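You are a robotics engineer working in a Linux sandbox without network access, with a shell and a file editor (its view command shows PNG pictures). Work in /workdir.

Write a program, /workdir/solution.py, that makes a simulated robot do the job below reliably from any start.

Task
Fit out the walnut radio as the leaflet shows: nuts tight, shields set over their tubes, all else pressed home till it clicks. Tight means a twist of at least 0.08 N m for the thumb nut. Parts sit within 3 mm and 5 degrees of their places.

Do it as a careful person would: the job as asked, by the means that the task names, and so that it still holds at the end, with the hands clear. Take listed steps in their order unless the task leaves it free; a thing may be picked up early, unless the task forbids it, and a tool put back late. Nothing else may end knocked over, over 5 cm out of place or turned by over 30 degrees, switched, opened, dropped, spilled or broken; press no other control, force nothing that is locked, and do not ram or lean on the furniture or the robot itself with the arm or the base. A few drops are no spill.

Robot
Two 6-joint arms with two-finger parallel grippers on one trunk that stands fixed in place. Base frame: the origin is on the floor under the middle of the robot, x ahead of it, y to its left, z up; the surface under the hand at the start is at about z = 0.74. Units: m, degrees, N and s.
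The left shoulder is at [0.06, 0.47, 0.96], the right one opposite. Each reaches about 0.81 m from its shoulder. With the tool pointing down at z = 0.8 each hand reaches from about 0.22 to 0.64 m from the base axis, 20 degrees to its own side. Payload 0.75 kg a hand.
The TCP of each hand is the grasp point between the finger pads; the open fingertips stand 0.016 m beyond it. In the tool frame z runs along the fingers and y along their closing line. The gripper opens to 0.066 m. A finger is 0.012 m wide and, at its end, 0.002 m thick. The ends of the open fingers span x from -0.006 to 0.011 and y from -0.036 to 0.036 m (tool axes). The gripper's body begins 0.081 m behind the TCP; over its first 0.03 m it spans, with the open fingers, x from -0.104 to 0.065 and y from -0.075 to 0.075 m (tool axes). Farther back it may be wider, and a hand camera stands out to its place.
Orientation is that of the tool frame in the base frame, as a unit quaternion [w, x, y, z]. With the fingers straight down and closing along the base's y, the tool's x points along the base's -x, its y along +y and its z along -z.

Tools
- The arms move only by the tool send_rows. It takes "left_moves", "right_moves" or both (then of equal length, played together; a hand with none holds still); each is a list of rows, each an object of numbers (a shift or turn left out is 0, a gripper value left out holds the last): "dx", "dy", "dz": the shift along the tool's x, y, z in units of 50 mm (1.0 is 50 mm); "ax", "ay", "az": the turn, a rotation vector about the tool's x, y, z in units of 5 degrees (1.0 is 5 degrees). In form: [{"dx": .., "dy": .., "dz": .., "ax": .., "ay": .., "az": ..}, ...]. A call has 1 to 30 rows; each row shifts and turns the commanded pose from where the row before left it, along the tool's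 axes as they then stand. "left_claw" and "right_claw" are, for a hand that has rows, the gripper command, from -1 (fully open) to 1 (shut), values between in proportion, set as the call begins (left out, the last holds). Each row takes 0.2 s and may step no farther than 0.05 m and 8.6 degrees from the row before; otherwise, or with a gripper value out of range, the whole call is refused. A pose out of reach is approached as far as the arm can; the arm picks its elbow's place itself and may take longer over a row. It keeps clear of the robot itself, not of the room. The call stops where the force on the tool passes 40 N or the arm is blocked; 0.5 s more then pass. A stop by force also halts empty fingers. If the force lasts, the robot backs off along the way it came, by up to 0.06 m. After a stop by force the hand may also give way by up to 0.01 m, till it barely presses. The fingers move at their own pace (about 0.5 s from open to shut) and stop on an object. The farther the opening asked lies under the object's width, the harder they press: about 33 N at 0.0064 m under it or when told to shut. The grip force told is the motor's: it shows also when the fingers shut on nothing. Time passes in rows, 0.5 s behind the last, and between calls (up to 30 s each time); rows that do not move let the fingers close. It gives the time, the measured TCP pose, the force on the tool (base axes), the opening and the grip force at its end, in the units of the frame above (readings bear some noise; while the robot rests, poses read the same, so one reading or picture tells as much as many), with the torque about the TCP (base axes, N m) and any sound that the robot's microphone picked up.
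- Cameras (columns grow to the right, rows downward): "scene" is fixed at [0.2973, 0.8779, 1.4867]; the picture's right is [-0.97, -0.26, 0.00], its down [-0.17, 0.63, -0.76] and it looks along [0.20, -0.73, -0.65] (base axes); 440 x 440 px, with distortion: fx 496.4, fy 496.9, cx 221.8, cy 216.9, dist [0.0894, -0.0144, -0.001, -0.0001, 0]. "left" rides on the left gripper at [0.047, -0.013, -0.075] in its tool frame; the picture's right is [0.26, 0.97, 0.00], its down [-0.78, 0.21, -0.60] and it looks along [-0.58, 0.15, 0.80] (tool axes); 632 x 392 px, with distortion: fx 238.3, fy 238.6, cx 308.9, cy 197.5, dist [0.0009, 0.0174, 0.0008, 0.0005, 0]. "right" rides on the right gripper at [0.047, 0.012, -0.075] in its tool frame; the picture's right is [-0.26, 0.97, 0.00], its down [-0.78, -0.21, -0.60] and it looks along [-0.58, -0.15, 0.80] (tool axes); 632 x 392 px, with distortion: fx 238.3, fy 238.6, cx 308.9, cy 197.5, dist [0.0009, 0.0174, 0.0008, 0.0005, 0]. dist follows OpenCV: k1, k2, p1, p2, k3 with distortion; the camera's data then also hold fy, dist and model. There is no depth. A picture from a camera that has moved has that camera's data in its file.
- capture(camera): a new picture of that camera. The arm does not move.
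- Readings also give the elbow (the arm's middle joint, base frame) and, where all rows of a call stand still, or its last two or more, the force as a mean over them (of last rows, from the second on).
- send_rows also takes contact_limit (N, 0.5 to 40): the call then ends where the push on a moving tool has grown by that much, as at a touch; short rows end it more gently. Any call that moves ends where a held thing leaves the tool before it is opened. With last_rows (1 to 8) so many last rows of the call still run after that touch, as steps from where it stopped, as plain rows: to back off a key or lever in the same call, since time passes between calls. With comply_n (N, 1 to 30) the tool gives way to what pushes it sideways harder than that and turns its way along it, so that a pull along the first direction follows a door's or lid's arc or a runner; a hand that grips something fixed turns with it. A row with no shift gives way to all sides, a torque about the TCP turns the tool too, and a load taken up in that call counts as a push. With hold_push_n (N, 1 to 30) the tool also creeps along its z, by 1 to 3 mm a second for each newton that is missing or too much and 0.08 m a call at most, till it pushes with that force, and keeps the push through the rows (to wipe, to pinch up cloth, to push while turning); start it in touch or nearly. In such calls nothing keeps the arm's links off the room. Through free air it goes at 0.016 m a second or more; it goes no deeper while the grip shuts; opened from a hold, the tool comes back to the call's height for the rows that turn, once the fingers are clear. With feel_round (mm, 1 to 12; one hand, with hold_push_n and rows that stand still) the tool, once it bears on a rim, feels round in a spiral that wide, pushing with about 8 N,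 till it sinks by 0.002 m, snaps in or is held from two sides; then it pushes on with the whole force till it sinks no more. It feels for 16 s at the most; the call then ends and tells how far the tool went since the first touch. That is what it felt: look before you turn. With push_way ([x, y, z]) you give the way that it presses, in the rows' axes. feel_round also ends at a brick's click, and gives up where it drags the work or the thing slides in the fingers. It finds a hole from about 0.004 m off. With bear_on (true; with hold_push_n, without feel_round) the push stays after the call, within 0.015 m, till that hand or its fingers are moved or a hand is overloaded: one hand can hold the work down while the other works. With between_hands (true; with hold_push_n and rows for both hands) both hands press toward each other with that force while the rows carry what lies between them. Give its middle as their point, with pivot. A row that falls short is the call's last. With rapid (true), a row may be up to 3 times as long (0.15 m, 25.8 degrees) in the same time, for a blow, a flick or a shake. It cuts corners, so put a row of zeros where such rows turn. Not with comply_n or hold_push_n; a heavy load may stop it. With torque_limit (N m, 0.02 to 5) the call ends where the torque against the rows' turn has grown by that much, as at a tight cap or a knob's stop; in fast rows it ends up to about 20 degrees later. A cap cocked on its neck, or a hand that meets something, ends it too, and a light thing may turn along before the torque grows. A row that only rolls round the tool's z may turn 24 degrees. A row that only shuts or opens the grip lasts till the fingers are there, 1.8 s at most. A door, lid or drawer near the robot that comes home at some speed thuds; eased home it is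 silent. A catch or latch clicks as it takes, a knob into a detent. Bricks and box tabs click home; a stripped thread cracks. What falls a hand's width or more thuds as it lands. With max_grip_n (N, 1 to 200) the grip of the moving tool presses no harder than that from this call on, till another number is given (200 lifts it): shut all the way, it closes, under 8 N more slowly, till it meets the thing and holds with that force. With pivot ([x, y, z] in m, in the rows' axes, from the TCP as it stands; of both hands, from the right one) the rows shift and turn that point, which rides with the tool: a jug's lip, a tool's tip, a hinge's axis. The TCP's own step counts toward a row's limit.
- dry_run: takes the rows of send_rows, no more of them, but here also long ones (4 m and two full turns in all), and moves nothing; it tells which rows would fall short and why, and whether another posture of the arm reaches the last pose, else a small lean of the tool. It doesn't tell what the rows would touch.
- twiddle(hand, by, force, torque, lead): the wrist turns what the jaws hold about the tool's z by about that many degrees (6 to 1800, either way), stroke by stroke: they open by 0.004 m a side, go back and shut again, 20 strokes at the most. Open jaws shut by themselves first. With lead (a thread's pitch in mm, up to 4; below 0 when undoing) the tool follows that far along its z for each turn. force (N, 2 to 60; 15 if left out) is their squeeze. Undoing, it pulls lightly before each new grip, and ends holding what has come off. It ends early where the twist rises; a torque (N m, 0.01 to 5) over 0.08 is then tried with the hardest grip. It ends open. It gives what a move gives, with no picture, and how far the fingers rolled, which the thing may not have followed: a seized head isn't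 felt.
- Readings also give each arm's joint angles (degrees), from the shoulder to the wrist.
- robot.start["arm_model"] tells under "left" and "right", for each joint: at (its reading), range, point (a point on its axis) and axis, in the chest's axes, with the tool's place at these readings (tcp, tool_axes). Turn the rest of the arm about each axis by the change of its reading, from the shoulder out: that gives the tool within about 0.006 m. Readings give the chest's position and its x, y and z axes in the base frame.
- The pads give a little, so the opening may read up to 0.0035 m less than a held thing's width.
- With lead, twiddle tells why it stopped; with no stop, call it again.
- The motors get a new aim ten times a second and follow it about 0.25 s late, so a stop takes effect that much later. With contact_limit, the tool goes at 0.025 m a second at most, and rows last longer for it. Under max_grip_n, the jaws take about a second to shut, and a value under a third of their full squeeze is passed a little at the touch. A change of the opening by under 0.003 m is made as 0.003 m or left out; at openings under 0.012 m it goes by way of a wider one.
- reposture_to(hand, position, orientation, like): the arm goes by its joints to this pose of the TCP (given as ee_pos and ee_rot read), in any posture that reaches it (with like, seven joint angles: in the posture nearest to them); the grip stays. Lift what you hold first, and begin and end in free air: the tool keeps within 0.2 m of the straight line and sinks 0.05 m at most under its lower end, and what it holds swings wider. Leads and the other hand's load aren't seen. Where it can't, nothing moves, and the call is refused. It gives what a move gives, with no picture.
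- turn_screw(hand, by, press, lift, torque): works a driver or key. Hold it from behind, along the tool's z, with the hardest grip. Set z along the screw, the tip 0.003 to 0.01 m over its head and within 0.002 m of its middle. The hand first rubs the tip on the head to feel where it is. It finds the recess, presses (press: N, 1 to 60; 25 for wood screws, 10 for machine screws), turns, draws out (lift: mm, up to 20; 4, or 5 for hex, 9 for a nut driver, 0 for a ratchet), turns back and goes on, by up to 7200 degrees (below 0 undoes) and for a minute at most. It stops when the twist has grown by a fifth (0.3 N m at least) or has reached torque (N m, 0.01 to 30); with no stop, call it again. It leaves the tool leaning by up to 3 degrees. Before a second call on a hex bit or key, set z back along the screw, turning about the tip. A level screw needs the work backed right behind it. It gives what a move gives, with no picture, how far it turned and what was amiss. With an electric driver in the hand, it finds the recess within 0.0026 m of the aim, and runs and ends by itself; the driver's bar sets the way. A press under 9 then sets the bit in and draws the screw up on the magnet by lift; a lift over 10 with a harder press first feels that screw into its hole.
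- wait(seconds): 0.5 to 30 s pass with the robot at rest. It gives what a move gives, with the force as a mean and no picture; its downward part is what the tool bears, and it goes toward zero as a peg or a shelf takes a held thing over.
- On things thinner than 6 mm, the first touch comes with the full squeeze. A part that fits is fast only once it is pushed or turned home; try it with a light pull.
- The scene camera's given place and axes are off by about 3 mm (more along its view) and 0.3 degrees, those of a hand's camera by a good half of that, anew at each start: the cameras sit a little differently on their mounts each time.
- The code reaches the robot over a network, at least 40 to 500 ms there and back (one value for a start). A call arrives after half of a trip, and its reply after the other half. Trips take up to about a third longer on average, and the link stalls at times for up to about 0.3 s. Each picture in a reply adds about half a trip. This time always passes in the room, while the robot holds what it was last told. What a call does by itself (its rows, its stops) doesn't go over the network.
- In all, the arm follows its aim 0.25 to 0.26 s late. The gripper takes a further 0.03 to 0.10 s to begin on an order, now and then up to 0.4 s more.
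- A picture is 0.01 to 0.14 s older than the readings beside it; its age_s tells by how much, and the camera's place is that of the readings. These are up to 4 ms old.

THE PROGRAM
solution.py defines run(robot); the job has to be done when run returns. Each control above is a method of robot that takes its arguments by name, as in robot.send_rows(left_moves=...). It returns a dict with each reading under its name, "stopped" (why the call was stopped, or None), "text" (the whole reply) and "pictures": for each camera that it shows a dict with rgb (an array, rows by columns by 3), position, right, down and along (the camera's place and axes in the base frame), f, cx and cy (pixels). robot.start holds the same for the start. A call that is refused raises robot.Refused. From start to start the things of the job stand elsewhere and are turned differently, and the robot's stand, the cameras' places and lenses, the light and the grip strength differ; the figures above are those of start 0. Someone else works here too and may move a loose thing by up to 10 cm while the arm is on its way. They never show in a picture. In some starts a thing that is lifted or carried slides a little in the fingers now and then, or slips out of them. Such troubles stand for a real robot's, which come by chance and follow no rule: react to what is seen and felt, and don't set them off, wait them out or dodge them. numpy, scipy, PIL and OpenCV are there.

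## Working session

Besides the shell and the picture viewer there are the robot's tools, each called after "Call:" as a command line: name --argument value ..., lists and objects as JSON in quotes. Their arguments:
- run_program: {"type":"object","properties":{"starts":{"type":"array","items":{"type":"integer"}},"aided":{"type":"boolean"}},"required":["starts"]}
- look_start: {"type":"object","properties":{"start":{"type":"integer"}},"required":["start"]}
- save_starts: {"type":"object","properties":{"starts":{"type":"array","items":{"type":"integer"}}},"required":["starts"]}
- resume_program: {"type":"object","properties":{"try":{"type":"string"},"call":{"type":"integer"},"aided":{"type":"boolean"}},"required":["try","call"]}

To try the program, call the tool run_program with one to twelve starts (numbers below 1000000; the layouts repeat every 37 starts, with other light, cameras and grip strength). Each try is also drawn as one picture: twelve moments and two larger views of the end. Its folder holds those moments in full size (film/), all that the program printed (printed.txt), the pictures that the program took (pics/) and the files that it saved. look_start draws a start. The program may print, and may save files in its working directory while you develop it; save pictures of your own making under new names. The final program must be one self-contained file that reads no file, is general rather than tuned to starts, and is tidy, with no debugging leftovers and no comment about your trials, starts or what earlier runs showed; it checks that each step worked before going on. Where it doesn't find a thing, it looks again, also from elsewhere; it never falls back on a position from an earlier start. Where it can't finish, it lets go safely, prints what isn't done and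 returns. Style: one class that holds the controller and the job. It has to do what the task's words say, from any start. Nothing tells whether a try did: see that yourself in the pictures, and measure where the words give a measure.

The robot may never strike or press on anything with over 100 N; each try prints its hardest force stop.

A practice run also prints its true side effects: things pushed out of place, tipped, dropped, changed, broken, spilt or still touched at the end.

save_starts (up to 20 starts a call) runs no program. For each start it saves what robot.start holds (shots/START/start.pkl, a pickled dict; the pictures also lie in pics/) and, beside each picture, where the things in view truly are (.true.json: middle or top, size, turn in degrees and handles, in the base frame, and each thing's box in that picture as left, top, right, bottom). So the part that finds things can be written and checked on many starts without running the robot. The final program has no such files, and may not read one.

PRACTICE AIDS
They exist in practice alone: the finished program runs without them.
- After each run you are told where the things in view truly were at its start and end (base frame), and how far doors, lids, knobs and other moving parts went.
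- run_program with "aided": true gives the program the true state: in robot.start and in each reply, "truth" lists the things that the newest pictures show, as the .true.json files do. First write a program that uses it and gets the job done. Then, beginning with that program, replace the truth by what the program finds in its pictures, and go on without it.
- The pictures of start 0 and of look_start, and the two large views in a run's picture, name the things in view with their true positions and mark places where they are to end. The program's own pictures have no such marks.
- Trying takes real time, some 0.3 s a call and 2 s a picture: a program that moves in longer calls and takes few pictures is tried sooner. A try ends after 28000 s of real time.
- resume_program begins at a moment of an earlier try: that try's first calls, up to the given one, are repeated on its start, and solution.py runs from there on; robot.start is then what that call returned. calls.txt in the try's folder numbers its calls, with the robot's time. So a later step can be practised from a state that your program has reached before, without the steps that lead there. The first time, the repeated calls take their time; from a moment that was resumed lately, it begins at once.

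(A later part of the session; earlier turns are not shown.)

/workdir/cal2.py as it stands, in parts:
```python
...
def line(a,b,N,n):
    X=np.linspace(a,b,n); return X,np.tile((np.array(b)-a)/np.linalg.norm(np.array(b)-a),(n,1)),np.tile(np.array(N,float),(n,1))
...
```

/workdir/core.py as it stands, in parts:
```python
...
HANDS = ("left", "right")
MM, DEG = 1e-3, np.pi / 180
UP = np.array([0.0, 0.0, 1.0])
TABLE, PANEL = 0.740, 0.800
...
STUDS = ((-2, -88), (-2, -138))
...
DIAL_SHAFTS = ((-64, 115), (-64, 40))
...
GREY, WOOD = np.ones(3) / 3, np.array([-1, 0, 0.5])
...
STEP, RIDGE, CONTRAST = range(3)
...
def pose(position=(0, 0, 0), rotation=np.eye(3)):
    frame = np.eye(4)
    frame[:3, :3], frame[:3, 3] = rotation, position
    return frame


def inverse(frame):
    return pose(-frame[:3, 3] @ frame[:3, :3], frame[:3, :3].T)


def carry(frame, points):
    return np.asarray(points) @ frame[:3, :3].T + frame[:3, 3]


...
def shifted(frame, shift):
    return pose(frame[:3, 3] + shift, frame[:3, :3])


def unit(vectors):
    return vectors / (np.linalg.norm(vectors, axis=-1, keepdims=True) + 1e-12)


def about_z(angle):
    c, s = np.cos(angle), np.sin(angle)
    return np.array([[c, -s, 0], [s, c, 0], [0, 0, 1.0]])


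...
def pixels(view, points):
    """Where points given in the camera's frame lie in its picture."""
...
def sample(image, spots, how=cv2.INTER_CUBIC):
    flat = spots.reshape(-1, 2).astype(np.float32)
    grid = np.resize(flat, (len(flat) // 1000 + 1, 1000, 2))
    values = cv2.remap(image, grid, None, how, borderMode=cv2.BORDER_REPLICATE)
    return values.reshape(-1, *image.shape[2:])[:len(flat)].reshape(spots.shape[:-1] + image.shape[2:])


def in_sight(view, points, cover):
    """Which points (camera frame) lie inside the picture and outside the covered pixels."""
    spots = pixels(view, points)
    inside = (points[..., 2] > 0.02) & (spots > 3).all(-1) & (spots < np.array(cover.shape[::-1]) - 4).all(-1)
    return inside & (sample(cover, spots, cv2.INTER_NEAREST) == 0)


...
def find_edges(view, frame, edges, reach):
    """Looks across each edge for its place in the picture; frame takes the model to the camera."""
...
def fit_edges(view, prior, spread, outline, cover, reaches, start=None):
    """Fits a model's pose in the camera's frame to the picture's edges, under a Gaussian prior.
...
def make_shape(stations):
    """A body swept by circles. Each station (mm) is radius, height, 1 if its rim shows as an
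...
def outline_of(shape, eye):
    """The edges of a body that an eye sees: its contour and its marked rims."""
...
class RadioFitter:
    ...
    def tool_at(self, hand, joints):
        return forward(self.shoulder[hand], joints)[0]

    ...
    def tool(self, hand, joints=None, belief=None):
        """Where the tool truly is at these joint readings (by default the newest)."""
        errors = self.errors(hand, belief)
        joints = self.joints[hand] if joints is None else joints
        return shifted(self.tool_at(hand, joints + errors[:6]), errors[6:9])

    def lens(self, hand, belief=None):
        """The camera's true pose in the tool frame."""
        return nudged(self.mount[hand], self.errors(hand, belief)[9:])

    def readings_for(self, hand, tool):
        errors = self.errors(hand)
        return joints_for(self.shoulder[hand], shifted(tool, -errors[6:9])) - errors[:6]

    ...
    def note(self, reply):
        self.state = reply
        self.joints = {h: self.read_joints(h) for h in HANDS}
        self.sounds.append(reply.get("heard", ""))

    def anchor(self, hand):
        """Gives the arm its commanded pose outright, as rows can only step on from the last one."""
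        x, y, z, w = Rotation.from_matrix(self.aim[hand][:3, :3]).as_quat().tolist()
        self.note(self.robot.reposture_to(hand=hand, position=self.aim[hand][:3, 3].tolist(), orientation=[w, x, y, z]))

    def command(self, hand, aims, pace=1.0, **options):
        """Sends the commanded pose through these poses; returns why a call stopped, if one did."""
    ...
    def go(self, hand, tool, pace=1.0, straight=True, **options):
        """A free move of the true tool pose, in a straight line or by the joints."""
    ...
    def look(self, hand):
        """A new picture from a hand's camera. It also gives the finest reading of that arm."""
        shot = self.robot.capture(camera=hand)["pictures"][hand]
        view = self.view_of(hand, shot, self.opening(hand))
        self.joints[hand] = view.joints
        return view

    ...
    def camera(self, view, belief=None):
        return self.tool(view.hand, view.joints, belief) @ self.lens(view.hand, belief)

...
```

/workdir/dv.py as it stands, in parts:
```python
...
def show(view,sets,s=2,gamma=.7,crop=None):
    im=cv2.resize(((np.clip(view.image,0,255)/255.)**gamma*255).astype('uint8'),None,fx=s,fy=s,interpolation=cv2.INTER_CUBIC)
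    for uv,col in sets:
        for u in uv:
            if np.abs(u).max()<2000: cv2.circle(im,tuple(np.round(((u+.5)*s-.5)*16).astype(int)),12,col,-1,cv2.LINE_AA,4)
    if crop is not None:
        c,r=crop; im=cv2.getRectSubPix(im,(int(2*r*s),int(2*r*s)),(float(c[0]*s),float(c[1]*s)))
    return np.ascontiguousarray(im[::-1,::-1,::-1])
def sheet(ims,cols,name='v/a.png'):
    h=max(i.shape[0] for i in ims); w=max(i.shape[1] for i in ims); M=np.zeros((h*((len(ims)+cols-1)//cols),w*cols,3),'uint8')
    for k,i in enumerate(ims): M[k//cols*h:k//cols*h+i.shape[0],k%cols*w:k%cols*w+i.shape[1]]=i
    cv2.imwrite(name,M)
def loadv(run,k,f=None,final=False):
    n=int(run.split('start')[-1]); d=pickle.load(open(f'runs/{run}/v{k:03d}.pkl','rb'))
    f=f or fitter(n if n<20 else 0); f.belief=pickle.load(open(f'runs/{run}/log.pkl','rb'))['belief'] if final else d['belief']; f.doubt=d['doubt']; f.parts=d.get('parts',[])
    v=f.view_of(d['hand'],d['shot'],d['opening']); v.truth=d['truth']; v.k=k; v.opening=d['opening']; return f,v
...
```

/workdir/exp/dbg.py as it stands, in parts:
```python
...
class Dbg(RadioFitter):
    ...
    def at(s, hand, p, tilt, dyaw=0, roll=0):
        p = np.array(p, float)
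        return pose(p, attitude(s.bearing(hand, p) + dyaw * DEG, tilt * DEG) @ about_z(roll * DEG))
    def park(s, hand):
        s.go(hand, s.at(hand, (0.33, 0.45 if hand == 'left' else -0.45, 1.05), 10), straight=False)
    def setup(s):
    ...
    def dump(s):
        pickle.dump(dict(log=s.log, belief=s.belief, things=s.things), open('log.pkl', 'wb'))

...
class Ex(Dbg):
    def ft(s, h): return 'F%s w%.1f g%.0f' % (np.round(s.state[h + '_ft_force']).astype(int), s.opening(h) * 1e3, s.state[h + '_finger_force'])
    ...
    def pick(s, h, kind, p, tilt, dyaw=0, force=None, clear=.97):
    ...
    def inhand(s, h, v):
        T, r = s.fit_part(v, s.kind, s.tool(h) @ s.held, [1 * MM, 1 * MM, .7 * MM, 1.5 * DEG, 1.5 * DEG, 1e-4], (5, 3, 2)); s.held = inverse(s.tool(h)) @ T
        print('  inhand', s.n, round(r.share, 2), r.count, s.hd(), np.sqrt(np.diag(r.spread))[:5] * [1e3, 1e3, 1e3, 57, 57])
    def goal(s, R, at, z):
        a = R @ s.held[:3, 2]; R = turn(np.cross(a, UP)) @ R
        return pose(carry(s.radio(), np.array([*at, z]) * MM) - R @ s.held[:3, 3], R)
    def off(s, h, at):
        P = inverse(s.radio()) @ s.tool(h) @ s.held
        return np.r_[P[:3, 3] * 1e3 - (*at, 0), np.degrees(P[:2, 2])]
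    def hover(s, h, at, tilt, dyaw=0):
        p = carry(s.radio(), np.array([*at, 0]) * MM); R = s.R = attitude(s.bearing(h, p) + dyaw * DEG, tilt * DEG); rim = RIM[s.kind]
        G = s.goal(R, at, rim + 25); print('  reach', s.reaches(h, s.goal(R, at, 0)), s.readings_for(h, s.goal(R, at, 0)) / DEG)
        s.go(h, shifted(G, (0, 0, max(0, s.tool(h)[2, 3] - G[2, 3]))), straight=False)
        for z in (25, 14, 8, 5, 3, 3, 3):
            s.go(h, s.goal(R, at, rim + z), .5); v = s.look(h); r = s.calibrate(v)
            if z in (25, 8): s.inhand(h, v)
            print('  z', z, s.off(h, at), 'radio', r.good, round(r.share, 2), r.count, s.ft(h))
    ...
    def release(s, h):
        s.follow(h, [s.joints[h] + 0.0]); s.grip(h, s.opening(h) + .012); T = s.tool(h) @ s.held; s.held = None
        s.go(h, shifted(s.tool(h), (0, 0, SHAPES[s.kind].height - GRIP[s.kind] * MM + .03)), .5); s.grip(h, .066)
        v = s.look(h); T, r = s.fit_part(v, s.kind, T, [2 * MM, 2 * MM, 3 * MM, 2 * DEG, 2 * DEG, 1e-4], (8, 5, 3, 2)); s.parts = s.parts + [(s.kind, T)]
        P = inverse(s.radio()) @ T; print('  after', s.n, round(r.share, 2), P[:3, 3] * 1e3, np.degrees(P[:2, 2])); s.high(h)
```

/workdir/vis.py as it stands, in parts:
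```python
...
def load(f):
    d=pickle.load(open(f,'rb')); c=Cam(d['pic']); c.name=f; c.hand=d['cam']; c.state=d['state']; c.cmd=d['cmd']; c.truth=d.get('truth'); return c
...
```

```bash
cd /workdir; python3 - <<'E'
import pickle,json,glob
for n in (1,):
    seen={}
    for p in glob.glob(f'shots/{n}/pics/*.true.json')+glob.glob(f'shots/{n}/*.true.json'):
        d=json.load(open(p)); d=d if isinstance(d,list) else d['things']
        for x in d: seen[(x['name'],tuple(x['centre']))]=x
    for k,x in sorted(seen.items()): print({a:b for a,b in x.items() if a!='box'})
d=pickle.load(open('runs/009_start1/log.pkl','rb'))
for k,x in d['things'].items():
    if k[0] not in [a for a,b in seen]: print(x)
E
head -12 runs/010_start1/calls.txt | cut -c1-200; grep -n "snap\|pop" runs/010_start1/printed.txt | head
```

```text
{'name': 'green coil', 'centre': [0.44, 0.41, 0.771], 'size': [0.035, 0.035, 0.062], 'yaw': -85.0, 'tilt': 0, 'foot_top_z': [0.74, 0.802]}
{'name': 'radio tube', 'centre': [0.473, 0.251, 0.791], 'size': [0.038, 0.038, 0.09], 'yaw': -95.0, 'tilt': 0, 'foot_top_z': [0.746, 0.836]}
{'name': 'radio tube', 'centre': [0.478, 0.321, 0.791], 'size': [0.038, 0.038, 0.09], 'yaw': -95.0, 'tilt': 0, 'foot_top_z': [0.746, 0.836]}
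{'name': 'radio tube', 'centre': [0.543, 0.246, 0.791], 'size': [0.038, 0.038, 0.09], 'yaw': -95.0, 'tilt': 0, 'foot_top_z': [0.746, 0.836]}
{'name': 'radio tube', 'centre': [0.548, 0.316, 0.791], 'size': [0.038, 0.038, 0.09], 'yaw': -95.0, 'tilt': 0, 'foot_top_z': [0.746, 0.836]}
{'name': 'red coil', 'centre': [0.694, 0.424, 0.771], 'size': [0.035, 0.035, 0.062], 'yaw': -78.0, 'tilt': 0, 'foot_top_z': [0.74, 0.802]}
{'name': 'small knob', 'centre': [0.449, -0.169, 0.752], 'size': [0.026, 0.026, 0.024], 'yaw': -73.0, 'tilt': 0, 'foot_top_z': [0.74, 0.764]}
{'name': 'small knob', 'centre': [0.524, -0.205, 0.752], 'size': [0.026, 0.026, 0.024], 'yaw': -118.0, 'tilt': 0, 'foot_top_z': [0.74, 0.764]}
{'name': 'thumb nut', 'centre': [0.584, -0.274, 0.747], 'size': [0.019, 0.019, 0.014], 'yaw': -112.0, 'tilt': 0, 'foot_top_z': [0.74, 0.754]}
{'name': 'thumb nut', 'centre': [0.614, -0.345, 0.747], 'size': [0.019, 0.019, 0.014], 'yaw': -61.0, 'tilt': 0, 'foot_top_z': [0.74, 0.754]}
{'name': 'tube shield', 'centre': [0.645, 0.237, 0.79], 'size': [0.048, 0.047, 0.1], 'yaw': -79.0, 'tilt': 0, 'foot_top_z': [0.74, 0.84]}
{'name': 'tube shield', 'centre': [0.647, 0.329, 0.79], 'size': [0.048, 0.047, 0.1], 'yaw': -114.0, 'tilt': 0, 'foot_top_z': [0.74, 0.84]}
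{'name': 'tuning dial', 'centre': [0.334, -0.133, 0.752], 'size': [0.054, 0.051, 0.024], 'yaw': -100.0, 'tilt': 0, 'foot_top_z': [0.74, 0.764]}
{'name': 'tuning dial', 'centre': [0.37, -0.268, 0.752], 'size': [0.054, 0.051, 0.024], 'yaw': -56.0, 'tilt': 0, 'foot_top_z': [0.74, 0.764]}
{'name': 'walnut radio', 'centre': [0.492, 0.038, 0.78], 'size': [0.328, 0.218, 0.08], 'yaw': -90.0, 'tilt': 0, 'foot_top_z': [0.74, 0.82]}
{'name': 'yellow coil', 'centre': [0.532, 0.484, 0.771], 'size': [0.035, 0.035, 0.062], 'yaw': -119.0, 'tilt': 0, 'foot_top_z': [0.74, 0.802]}
1 2.6 s send_rows
2 5.6 s send_rows
3 9.0 s send_rows
4 9.4 s capture
5 12.9 s send_rows
6 13.3 s capture
7 16.0 s send_rows
8 16.5 s capture
9 20.0 s send_rows
10 20.5 s capture
11 22.7 s send_rows
12 23.2 s capture
200:   >> left joints allow a turn about the tool's z of: [170.0, -170.0] | heard: snap {"left joints allow a turn about the tool's z of": [170.0, -170.0], 'heard': 'snap'}
205:   >> left joints allow a turn about the tool's z of: [170.0, -170.0] | heard: pop {"left joints allow a turn about the tool's z of": [170.0, -170.0], 'heard': 'pop'}
```

```bash
cd /workdir; python3 - <<'E'
from dv import *
ims=[]
for k in (32,34,35,37):
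    f,v=loadv('009_start1',k); ims.append(show(v,[],1))
sheet(ims,2)
E
```

```text
(no output)
```

View /workdir/v/a.png

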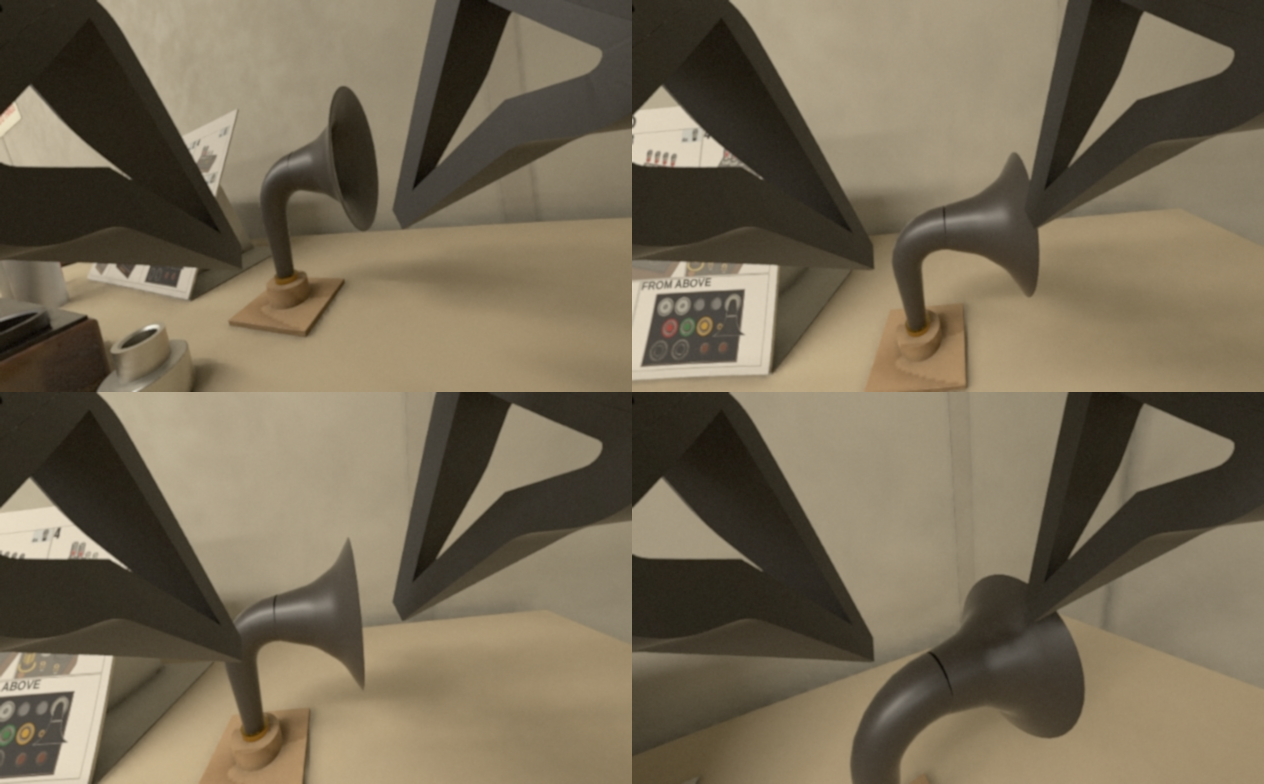

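```bash
cd /workdir; cat > horn1.py <<'E'
from dv import *
from scipy.optimize import least_squares
V=[loadv('009_start1',k,final=True) for k in (32,33,34,35,36,37)]
def stations(p):
    z0,r0,z1,r1,R,r2,L,r3,e=p[3:12]
    S=[(r0,z0,0,0,0)]
    for t in np.linspace(0,1,7): a=t*np.pi/2; S.append((r1+(r2-r1)*t,z1+R*np.sin(a),0,R-R*np.cos(a),90*t))
    for t in np.linspace(0,1,8)[1:]: S.append((r2+(r3-r2)*(p[12]*t+(1-p[12])*t**e),z1+R,int(t==1),R+L*t,90))
    return S
def frame(p): return pose((p[0]*MM,p[1]*MM,TABLE),about_z(p[2]*DEG))
p=np.array([718,-210,-90,35,10,95,13,40,19,70,58,3,.3],float)
for reach in (25,18,12,8,5,3,2):
    sh=make_shape(stations(p)); data=[]
    for f,v in V:
        F=inverse(f.camera(v))@frame(p); E=outline_of(sh,inverse(F)[:3,3]); E=E[in_sight(v,carry(F,E[:,:3]),v.fingers)]
        if len(E)<10: continue
        E[:,9:12]=-GREY; E[:,12]=STEP
        fo,ac,tr=find_edges(v,F,E,reach); m=tr>.5; data.append((f,v,fo[m],ac[m]))
    from scipy.spatial import cKDTree
    def res(p):
        sh=make_shape(stations(p)); out=[]
        for f,v,fo,ac in data:
            F=inverse(f.camera(v))@frame(p); E=outline_of(sh,inverse(F)[:3,3]); H=carry(F,E[:,:3]); u=pixels(v,H)
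            al=unit(pixels(v,H+1e-4*E[:,3:6]@F[:3,:3].T)-u); i=cKDTree(u).query(fo)[1]; n=al[i][:,::-1]*[-1,1]; n*=np.sign((n*ac).sum(1))[:,None]
            out.append(((u[i]-fo)*n).sum(1))
        return np.r_[np.concatenate(out),(p[3]-35)*10,(p[11]-3)*1]
    r=least_squares(res,p,loss='soft_l1',f_scale=max(.5,reach/5),diff_step=1e-3,max_nfev=8,x_scale=np.r_[np.ones(11),.1,.02]); p=r.x; print(reach,p.round(2),np.median(np.abs(r.fun)))
sh=make_shape(stations(p)); ims=[]
for f,v in V[:4]:
    F=inverse(f.camera(v))@frame(p); E=outline_of(sh,inverse(F)[:3,3]); u=pixels(v,carry(F,E[:,:3]))
    ims.append(show(v,[(u,(0,255,0))],2,crop=(pixels(v,carry(F,np.array([.04,0,.09]))),125)))
# elevation on the horn's plane
for f,v in (V[0],V[3]):
    X,Z=np.meshgrid(np.arange(-50,50,.2),np.arange(80,-20,-.2)); P=carry(inverse(f.camera(v))@frame(p),np.stack([X,0*X,Z],-1)*MM)
    im=np.ascontiguousarray(np.clip(sample(v.image,pixels(v,P))*1.3,0,255).astype('uint8')[...,::-1])
    for z in range(0,80,10): cv2.line(im,(240,(80-z)*5),(260,(80-z)*5),(255,0,0)); cv2.putText(im,str(z),(0,(80-z)*5),0,.4,(255,0,0))
    ims.append(im)
sheet(ims,3); print(np.round(stations(p),1).tolist())
E
python3 horn1.py
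```

```text
Traceback (most recent call last):
  File "/workdir/horn1.py", line 27, in <module>
    r=least_squares(res,p,loss='soft_l1',f_scale=max(.5,reach/5),diff_step=1e-3,max_nfev=8,x_scale=np.r_[np.ones(11),.1,.02]); p=r.x; print(reach,p.round(2),np.median(np.abs(r.fun)))
  File "/workdir/horn1.py", line 24, in res
    al=unit(pixels(v,H+1e-4*E[:,3:6]@F[:3,:3].T)-u); i=cKDTree(u).query(fo)[1]; n=al[i][:,::-1]*[-1,1]; n*=np.sign((n*ac).sum(1))[:,None]
                                                                                  ~~^^^
IndexError: index 0 is out of bounds for axis 0 with size 0
```

View /workdir/v/a.png

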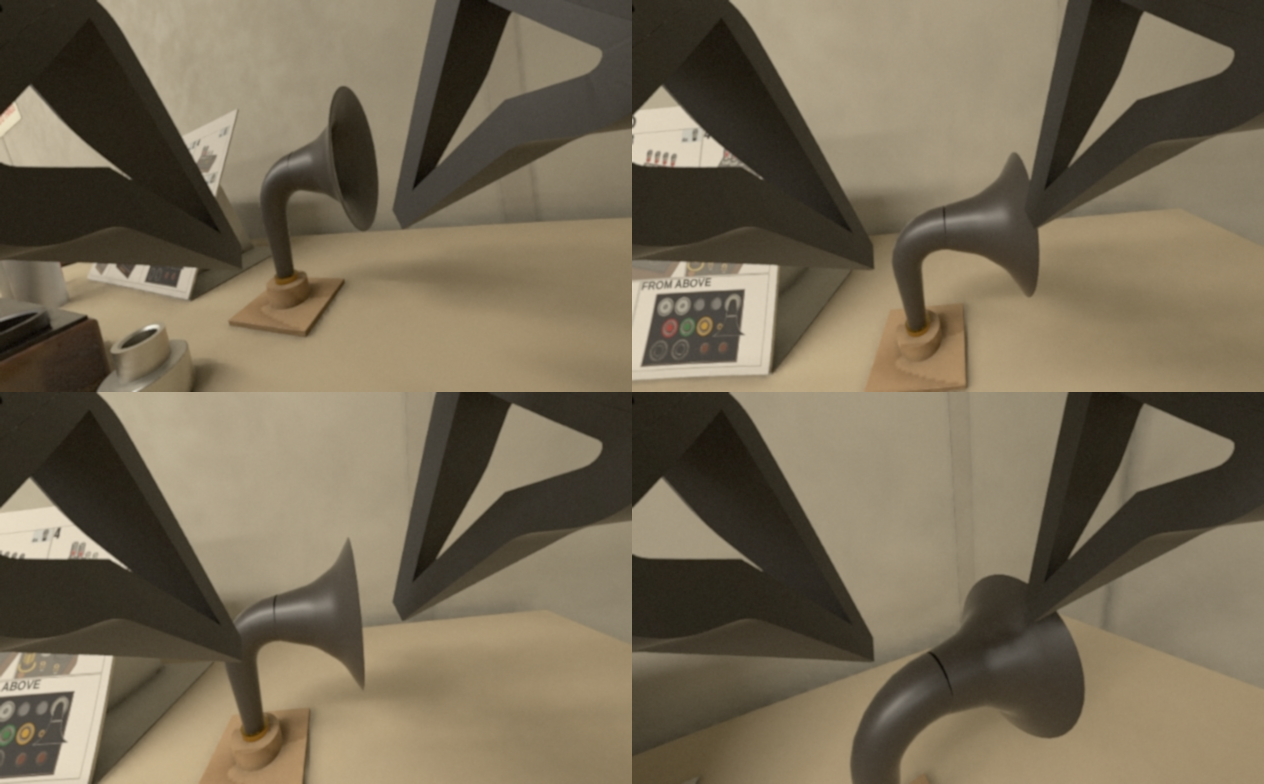

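```bash
cd /workdir; cat > t5.py <<'E'
from dv import *
from scipy.optimize import least_squares
V=[loadv('009_start1',k,final=True) for k in (32,34,35)]
for nm,U in dict(collar=[(285,279),(286,328),(254,339)],seam=[(289,155),(313,206),(276,204)],top=[(343,87),(385,152),(349,145)],bot=[(366,231),(398,297),(364,298)]).items():
    r=least_squares(lambda p:np.concatenate([pixels(v,carry(inverse(f.camera(v)),p))-(np.array([631,391])-u) for (f,v),u in zip(V,U)]),[.7,-.2,.8]); print(nm,r.x*1e3-[0,0,740],r.fun.round(1))
E
python3 t5.py
```

```text
collar [ 706.8805 -214.8365   31.3558] [ 1.4 -1.2 -0.7  1.  -0.3  0.3]
seam [ 711.5263 -254.7457  150.9516] [-3.6  3.6  1.4 -3.1  1.6 -0.2]
top [ 713.1034 -313.061   187.8796] [-1.9  1.6 -0.1 -2.5  2.1  1. ]
bot [ 688.6931 -314.9928   80.3509] [ 2.  -1.4  1.   1.7 -2.9  0. ]
```

```bash
cd /workdir; sed -i 's/p=np.array(\[718.*/p=np.array([714,-211,-94,35,10,94,13,40,18,62,55,3,.3],float)/; s/for reach in (25,18,12,8,5,3,2)/for reach in (12,8,8,5,3,2,2)/; s/diff_step=1e-3,/diff_step=3e-4,/' horn1.py; sed -i 's/r=least_squares(res,p,/p0=p.copy(); r=least_squares(lambda d:np.r_[res(p0+(d-100)*SC),(d-100)*.2],np.full(13,100.),/; s/,x_scale=np.r_\[np.ones(11),.1,.02\]); p=r.x/); p=p0+(r.x-100)*SC/; s/^def frame/SC=np.r_[np.ones(11),.1,.02]\ndef frame/; s/diff_step=3e-4/diff_step=1e-3/' horn1.py; python3 horn1.py
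```

```text
12 [ 716.99 -211.88  -89.21   27.77    9.72   93.07   12.14   38.71   18.57   61.76   57.58    2.99    0.1 ] 1.4150100411419415
8 [ 716.86 -212.07  -88.53   26.41    9.63   93.75   12.16   37.89   18.49   62.3    57.2     3.13    0.16] 1.2950785045413675
8 [ 716.79 -212.02  -88.48   25.87    9.85   93.6    12.04   38.05   18.52   62.15   57.19    3.17    0.17] 1.284155320283134
5 [ 716.94 -211.82  -88.54   25.87    9.68   93.43   12.12   38.15   18.37   62.27   57.24    3.28    0.2 ] 1.2473861803185022
3 [ 717.01 -211.87  -88.5    25.57    9.38   93.51   12.27   38.09   18.29   62.53   57.25    3.29    0.22] 1.1335653929337768
2 [ 717.1  -211.72  -88.37   25.81    9.58   93.33   12.21   38.14   18.34   62.83   57.2     3.27    0.22] 0.896711549699312
2 [ 717.03 -211.65  -88.32   25.78    9.56   93.36   12.18   38.22   18.5    62.86   57.07    3.27    0.23] 0.8746473854031313
[[9.6, 25.8, 0.0, 0.0, 0.0], [12.2, 93.4, 0.0, 0.0, 0.0], [13.2, 103.2, 0.0, 1.3, 15.0], [14.3, 112.5, 0.0, 5.1, 30.0], [15.3, 120.4, 0.0, 11.2, 45.0], [16.4, 126.5, 0.0, 19.1, 60.0], [17.4, 130.3, 0.0, 28.3, 75.0], [18.5, 131.6, 0.0, 38.2, 90.0], [19.8, 131.6, 0.0, 47.2, 90.0], [21.5, 131.6, 0.0, 56.2, 90.0], [24.1, 131.6, 0.0, 65.2, 90.0], [28.3, 131.6, 0.0, 74.1, 90.0], [34.7, 131.6, 0.0, 83.1, 90.0], [44.0, 131.6, 0.0, 92.1, 90.0], [57.1, 131.6, 1.0, 101.1, 90.0]]
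```

View /workdir/v/a.png

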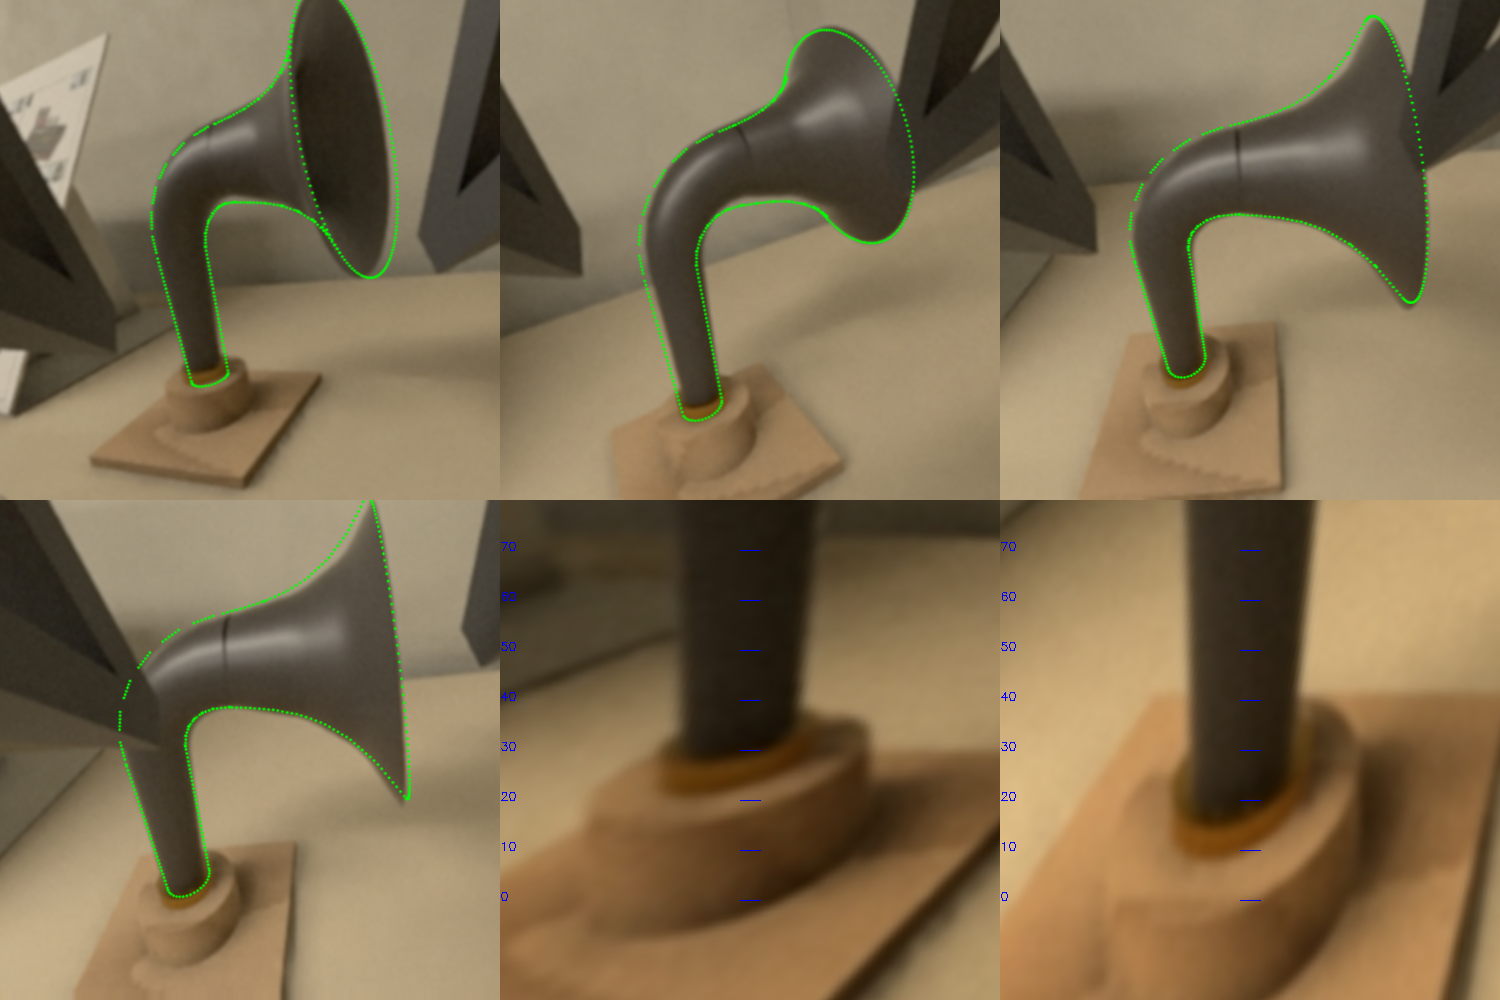

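```bash
cd /workdir; cat > exp/ck.py <<'E'

import pickle, base64, time, zlib
class Count:
    def __init__(s, robot, n=0): s.r, s.calls = robot, n; s.start = robot.start; s.Refused = robot.Refused
    def __getattr__(s, name):
        f = getattr(s.r, name)
        def g(**k):
            s.calls += 1; return f(**k)
        return g
def checkpoint(s, name):
    d = {k: v for k, v in s.__dict__.items() if k not in ('robot', 'log', 'latest', 'panel_edges', 'cups', 'shapes', 'views')}
    d['state'] = {k: v for k, v in s.state.items() if k != 'pictures'}
    pickle.dump((s.robot.calls, d), open('ck_%s.pkl' % name, 'wb')); print('CK', name, s.robot.calls)
def begin(cls, robot):
    if not CK: return cls(Count(robot))
    n, d, start = pickle.loads(zlib.decompress(base64.b64decode(CK)))
    c = Count(robot, n); c.start = start; s = cls(c); s.__dict__.update(d); return s
E
cat > mk.sh <<'E'
#!/bin/bash
# mk.sh exp [run ckname]
cd /workdir; cat src/[a-y]_*.py > core.py
if [ -n "$1" ]; then cat core.py exp/ck.py exp/${DBG:-dbg}.py exp/$1.py > solution.py
python3 - "$2" "$3" <<'P'
import sys,pickle,zlib,base64,glob
ck=''
if sys.argv[1]:
    run=glob.glob('runs/'+sys.argv[1]+'*')[0]
    n,d=pickle.load(open(f'{run}/ck_{sys.argv[2]}.pkl','rb')); st=pickle.load(open('shots/0/start.pkl','rb')); st.pop('pictures')
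    ck=base64.b64encode(zlib.compress(pickle.dumps((n,d,st)))).decode(); print(run,'call',n)
open('solution.py','a').write('\nCK = %r\n'%ck)
P
fi
E
cat >> exp/dbg.py <<'E'
    def rows(s, h, n=2, **k):
        T = s.tool(h); way = (-UP @ s.aim[h][:3, :3]).tolist()
        s.note(s.robot.send_rows(**{h + '_moves': [{'dz': 0.0}] * n}, push_way=way, **k))
    def settle(s, h, at, z, tol=.8):
        for k in range(8):
            s.go(h, s.goal(s.R, at, z), .5); s.look(h); o = s.off(h, at); print('  s', o)
            if np.hypot(*o[:2]) < tol and abs(o[2] - z) < 2: break
    def feel(s, h, at, F=20, rnd=3):
        s.rows(h, hold_push_n=F, feel_round=rnd); s.look(h); print('  felt', s.off(h, at), s.ft(h))
E
cat > exp/e6.py <<'E'
def run(robot):
    s = begin(Ex, robot); s.setup(); checkpoint(s, 'setup'); h = 'right'
    s.pick(h, 'dial', (.37, -.268, .74), 10); s.hover(h, DIAL_SHAFTS[1], 10); checkpoint(s, 'dial')
    s.feel(h, DIAL_SHAFTS[1]); s.inhand(h, s.look(h)); s.aim[h] = s.tool_at(h, s.joints[h]); s.anchor(h); s.release(h); checkpoint(s, 'dialdone')
    s.pick(h, 'nut', (.584, -.274, .74), 25); s.hover(h, STUDS[1], 25); checkpoint(s, 'nut')
    s.feel(h, STUDS[1], 6); s.inhand(h, s.look(h))
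    s.dump()
E
./mk.sh e6
```

```text
(no output)
```

Call:
run_program --starts '[1]' --aided true

```text
start 1: the program ran to its end; ended at 176 s after 95 calls; force stops 0; side effects: wireless nut0 is still touched; picture: runs/013_start1/film.png
truly, at the start (base frame, m): walnut radio middle [0.492, 0.038, 0.78], turned -90.0 degrees; tube shield middle [0.645, 0.237, 0.79], turned -79.0 degrees; tube shield middle [0.647, 0.329, 0.79], turned -114.0 degrees; thumb nut middle [0.584, -0.274, 0.747], turned -112.0 degrees; thumb nut middle [0.614, -0.345, 0.747], turned -61.0 degrees; radio tube middle [0.478, 0.321, 0.791], turned -95.0 degrees; radio tube middle [0.548, 0.316, 0.791], turned -95.0 degrees; radio tube middle [0.473, 0.251, 0.791], turned -95.0 degrees; radio tube middle [0.543, 0.246, 0.791], turned -95.0 degrees; red coil middle [0.694, 0.424, 0.771], turned -78.0 degrees; green coil middle [0.44, 0.41, 0.771], turned -85.0 degrees; yellow coil middle [0.532, 0.484, 0.771], turned -119.0 degrees; tuning dial middle [0.334, -0.133, 0.752], turned -100.0 degrees; tuning dial middle [0.37, -0.268, 0.752], turned -56.0 degrees; small knob middle [0.449, -0.169, 0.752], turned -73.0 degrees; small knob middle [0.524, -0.205, 0.752], turned -118.0 degrees
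truly, at the end (base frame, m): walnut radio middle [0.492, 0.038, 0.78], turned -90.0 degrees; tube shield middle [0.645, 0.237, 0.79], turned -79.0 degrees; tube shield middle [0.647, 0.329, 0.79], turned -114.0 degrees; thumb nut middle [0.489, -0.1, 0.82], turned -92.0 degrees; thumb nut middle [0.614, -0.345, 0.747], turned -61.0 degrees; radio tube middle [0.478, 0.321, 0.791], turned -95.0 degrees; radio tube middle [0.548, 0.316, 0.791], turned -95.0 degrees; radio tube middle [0.473, 0.251, 0.791], turned -95.0 degrees; radio tube middle [0.543, 0.246, 0.791], turned -95.0 degrees; red coil middle [0.694, 0.424, 0.771], turned -78.0 degrees; green coil middle [0.44, 0.41, 0.771], turned -85.0 degrees; yellow coil middle [0.532, 0.484, 0.771], turned -119.0 degrees; tuning dial middle [0.334, -0.133, 0.752], turned -100.0 degrees; tuning dial middle [0.414, 0.055, 0.819], turned -32.0 degrees; small knob middle [0.449, -0.169, 0.752], turned -73.0 degrees; small knob middle [0.524, -0.205, 0.752], turned -118.0 degrees
io True 0.83 321 F[-4 -5  0] w28.6 g31
  z 14 [-19.58 -27.39   8.68   1.01   1.21] radio True 0.83 269 F[-3 -3  1] w28.6 g32
  inhand 17 0.54 30 grip [ 2.19 -0.13  7.66] base [ 5.12 -0.53 25.42] axis [-9.35  1.28] [0.16 0.14 0.33 1.21 1.14]
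  z 8 [-16.23 -24.16  14.88   0.14   1.14] radio True 0.81 289 F[-2 -2 -3] w28.6 g31
  z 5 [-16.94 -25.58   9.41   1.01   1.3 ] radio True 0.82 263 F[ -8 -13  10] w28.6 g31
  z 3 [-13.77 -21.5    9.27   0.16   0.16] radio True 0.8 263 F[3 5 0] w28.6 g31
  z 3 [-15.95 -24.52   8.7    0.41   0.57] radio True 0.81 263 F[ 7 10  2] w28.6 g31
  z 3 [-12.43 -19.99  17.15  -0.24  -0.47] radio True 0.79 270 F[ 0 -1  1] w28.6 g31
CK dial 55
   >> the right tool went since the first touch: [-0.0013, -0.0029, -0.0005]
  felt [-13.67 -22.82   8.86  -1.14  -1.55] F[-5 -9  6] w28.6 g31
  inhand 23 0.27 16 grip [ 2.37 -0.71  7.9 ] base [ 5.17 -0.7  25.68] axis [-8.95 -0.03] [0.29 0.33 0.46 1.16 1.27]
  after 24 0.26 [-78.78  16.36   4.31] [ 1.76 -3.81]
CK dialdone 65
nut seen [ 0.42 -3.12  0.21] 0.17 25
  at grip [3.13 4.85 3.34]
   F[-1  0  4] w17.6 g32
  closed 26 0.22 grip [ 6.4  -1.17 11.16] base [10.66 -1.24 19.66] axis [-26.58   0.38]
  inhand 27 0.24 12 grip [ 6.43 -1.19 11.31] base [10.73 -1.33 19.78] axis [-26.96   0.83] [0.61 0.25 0.45 1.22 1.02]
  reach True [40.05 35.56 88.06  3.41 28.61  3.26]
  inhand 28 0.24 12 grip [ 6.17 -1.01 11.34] base [10.45 -1.18 19.81] axis [-26.82   1.06] [0.62 0.22 0.45 1.24 0.99]
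  z 25 [ 2.58 -0.07 46.05 -0.36  0.1 ] radio True 0.81 348 F[1 2 2] w17.6 g31
  z 14 [ 1.26 -1.52 33.12 -0.32  0.04] radio True 0.82 250 F[0 1 1] w17.6 g31
  inhand 30 0.27 14 grip [ 6.03 -1.02 11.33] base [10.28 -1.16 19.83] axis [-26.54   0.89] [0.63 0.21 0.45 1.25 1.  ]
  z 8 [ 4.66  3.66 32.15 -0.74 -0.9 ] radio True 0.82 271 F[-5 -4  0] w17.6 g31
  z 5 [ 0.03  0.66 25.74  0.22 -0.13] radio True 0.79 225 F[0 0 1] w17.6 g31
  z 3 [-1.77 -0.46 21.78  0.35  0.08] radio True 0.75 175 F[1 1 3] w17.6 g31
  z 3 [-0.79  1.1  23.01 -0.12 -0.05] radio True 0.79 197 F[-5 -5  1] w17.6 g31
  z 3 [-0.58  1.27 23.36 -0.08 -0.2 ] radio True 0.79 207 F[-4 -4  0] w17.6 g31
CK nut 92
   >> the right tool went since the first touch: [0.0082, 0.0082, -0.0002] | stopped in row 2 (right hand): the held thing left the tool; the commanded pose is now the measured one
  felt [11.62 12.02 14.77 -1.7  -1.75] F[4 4 0] w0.0 g24
  inhand 36 0.13 3 grip [ 5.59 -0.15 11.45] base [ 9.85 -0.31 19.94] axis [-26.61   0.95] [0.81 0.24 0.63 1.48 1.49]
```

```bash
cd /workdir; head -32 runs/013_start1/printed.txt | tail -n 17 | cut -c1-150; cat > crop.py <<'E'
from dv import *
import sys
def crops(run,ks,r=70,s=2.5,cols=4,at=None):
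    ims=[]
    for k in ks:
        f,v=loadv(run,k); P=np.array([.0025,0,.02]); c=pixels(v,carry(inverse(f.lens(v.hand)),P)) if at is None or k not in at else pixels(v,carry(inverse(f.camera(v)),np.array(at[k])))
        ims.append(show(v,[],s,crop=(c,r)))
    sheet(ims,cols)
if __name__=='__main__': crops(sys.argv[1],eval(sys.argv[2]),*[eval(a) for a in sys.argv[3:]])
E
python3 crop.py 013_start1 "[13,14,15,19,25,26,27,35]" 70 2.5 4 "{13:(.37,-.268,.75),25:(.584,-.274,.747)}"
```

```text
  at grip [-0.35 -0.28 -1.03]
   F[-2 -1  6] w28.6 g31
  closed 13 0.96 grip [ 2.47 -0.7   8.06] base [ 5.44 -0.77 25.81] axis [-9.48  0.22]
  inhand 14 0.96 55 grip [ 2.47 -0.67  8.19] base [ 5.26 -0.73 25.97] axis [-8.93  0.18] [0.13 0.08 0.19 0.81 0.98]
  reach False [55.87 72.73 11.1   1.72 86.39  4.68]
  inhand 15 0.67 39 grip [ 2.72 -0.29  7.84] base [ 5.42 -0.53 25.64] axis [-8.64  0.76] [0.15 0.13 0.31 1.07 1.14]
  z 25 [-18.22 -20.83  25.45  -0.29  -0.32] radio True 0.83 321 F[-4 -5  0] w28.6 g31
  z 14 [-19.58 -27.39   8.68   1.01   1.21] radio True 0.83 269 F[-3 -3  1] w28.6 g32
  inhand 17 0.54 30 grip [ 2.19 -0.13  7.66] base [ 5.12 -0.53 25.42] axis [-9.35  1.28] [0.16 0.14 0.33 1.21 1.14]
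  z 8 [-16.23 -24.16  14.88   0.14   1.14] radio True 0.81 289 F[-2 -2 -3] w28.6 g31
  z 5 [-16.94 -25.58   9.41   1.01   1.3 ] radio True 0.82 263 F[ -8 -13  10] w28.6 g31
  z 3 [-13.77 -21.5    9.27   0.16   0.16] radio True 0.8 263 F[3 5 0] w28.6 g31
  z 3 [-15.95 -24.52   8.7    0.41   0.57] radio True 0.81 263 F[ 7 10  2] w28.6 g31
  z 3 [-12.43 -19.99  17.15  -0.24  -0.47] radio True 0.79 270 F[ 0 -1  1] w28.6 g31
CK dial 55
   >> the right tool went since the first touch: [-0.0013, -0.0029, -0.0005]
  felt [-13.67 -22.82   8.86  -1.14  -1.55] F[-5 -9  6] w28.6 g31
```

View /workdir/v/a.png

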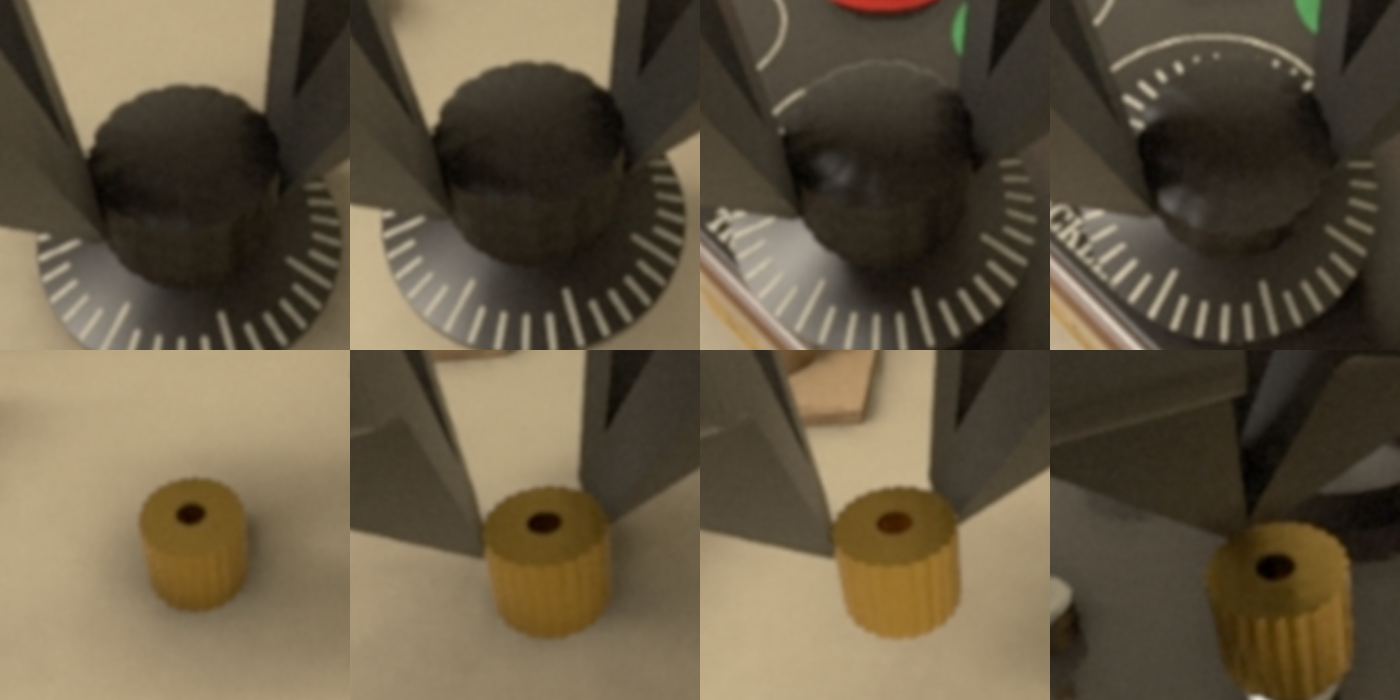

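```bash
cd /workdir; cat > t5.py <<'E'
from dv import *
sh=make_shape([[9.4,0,1],[9.4,14,1],[2.6,14,1]]); ims=[]
f,v=loadv('013_start1',25); P=inverse(f.camera(v))@pose((.584,-.274,.74))
for reaches in ((14,),(14,10,6,4,2)):
    r=fit_edges(v,P,np.diag([5*MM,5*MM,.7*MM,1e-4,1e-4,1e-4])**2,lambda e:outline_of(sh,e),v.fingers,reaches)
    E=outline_of(sh,inverse(r.frame)[:3,3]); fo,ac,tr=find_edges(v,r.frame,E,reaches[-1]); print(r.share,(f.camera(v)@r.frame)[:3,3])
    ims.append(show(v,[(pixels(v,carry(r.frame,E[:,:3])),(0,255,0)),(fo,(255,0,0))],6,crop=(pixels(v,carry(P,np.array([0,0,.007]))),35)))
r=fit_edges(v,P,np.diag([5*MM,5*MM,5*MM,1e-4,1e-4,1e-4])**2,lambda e:outline_of(sh,e),v.fingers,(14,10,6,4,2,2)); print(r.share,(f.camera(v)@r.frame)[:3,3])
E=outline_of(sh,inverse(r.frame)[:3,3]);ims.append(show(v,[(pixels(v,carry(r.frame,E[:,:3])),(0,255,0))],6,crop=(pixels(v,carry(P,np.array([0,0,.007]))),35)))
sheet(ims,3)
E
python3 t5.py
```

```text
0.05555555555555555 [ 0.5845 -0.2759  0.7398]
0.16666666666666666 [ 0.5844 -0.2771  0.7402]
0.8888888888888888 [ 0.5819 -0.2778  0.7378]
```

View /workdir/v/a.png

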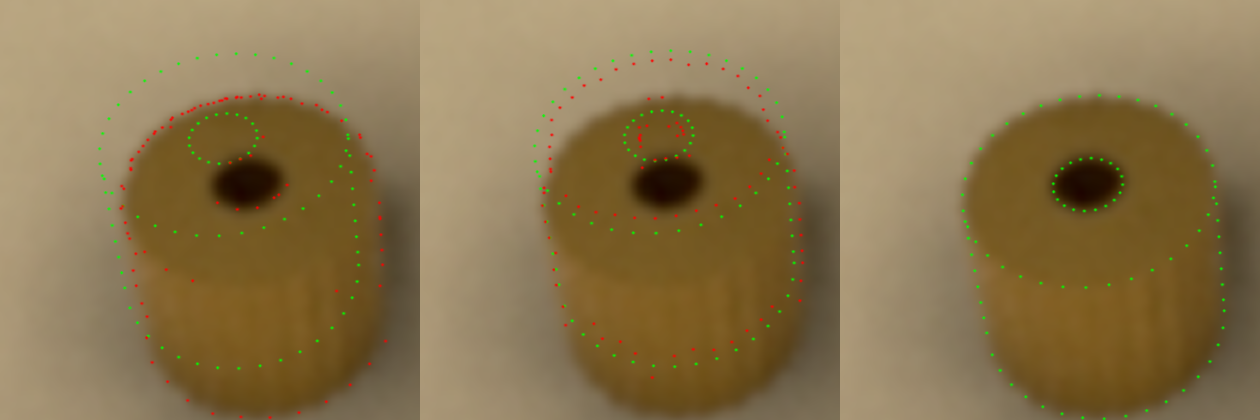

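```bash
cd /workdir; cat > exp/e7.py <<'E'
def run(robot):
    s = begin(Ex, robot); L = []; rng = np.random.default_rng(0)
    for h in HANDS: s.anchor(h); s.park(h)
    band = np.array([.17, .6, .3, .15, .2, .1]) * DEG
    for h, m in (('left', 1), ('right', -1)):
        hi = np.array([.17, -.3, -.3, .15, .1, .1]) * DEG
        for k in range(12):
            var = k % 3
            while True:
                T = s.at(h, (rng.uniform(.42, .64), m * rng.uniform(.0, .3), rng.uniform(.90, .94)), rng.uniform(10, 40), rng.uniform(-15, 15))
                if s.reaches(h, shifted(T, (0, 0, -.04))) and s.readings_for(h, T)[4] > 25 * DEG: break
            s.go(h, shifted(T, (0, 0, .05)), straight=False)
            for it in range(6):
                G = shifted(T, (0, 0, .015)) if it == 0 else T; g = s.readings_for(h, G); q = s.joints[h]
                wind = np.array([.25, .5, .25, .3, .3, .2]) * DEG
                side = np.ones(6)
                if var == 2 and it > 1:
                    side = np.sign(g - q); cs = [g + hi - band * (1 - side)] * 3
                else:
                    cs = [g - wind + hi - 2 * band] * 3 + [g + hi - wind * u for u in (1, .6, .3, 0, 0, 0)]
                if var != 1: cs += [g + hi - band] * 2
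                s.command(h, [s.tool_at(h, c) for c in cs])
                q1 = s.joints[h]; hi = hi + np.clip(g - q1, -DEG, DEG) * np.array([.6, .7, .7, .15, .25, .15]) * (side > 0)
                L.append(dict(h=h, k=k, var=var, it=it, g=g, q=q1, q0=q, hi=hi, c=cs[-1], e=(s.tool(h) - G)[:3, 3] @ about_z(g[0]) * 1e3))
            p = s.tool(h)[:3, 3]; s.note(robot.wait(seconds=3)); L[-1]['drift'] = (s.tool(h)[:3, 3] - p) @ about_z(g[0]) * 1e3
        s.park(h)
    pickle.dump(L, open('sys.pkl', 'wb'))
    for var in range(3):
        for it in range(6):
            E = np.array([l['e'] for l in L if l['var'] == var and l['it'] == it]); print(var, it, E.mean(0), E.std(0))
        E = np.array([l['drift'] for l in L if l['var'] == var and 'drift' in l]); print('drift', E.mean(0), E.std(0))
E
./mk.sh e7
```

```text
(no output)
```

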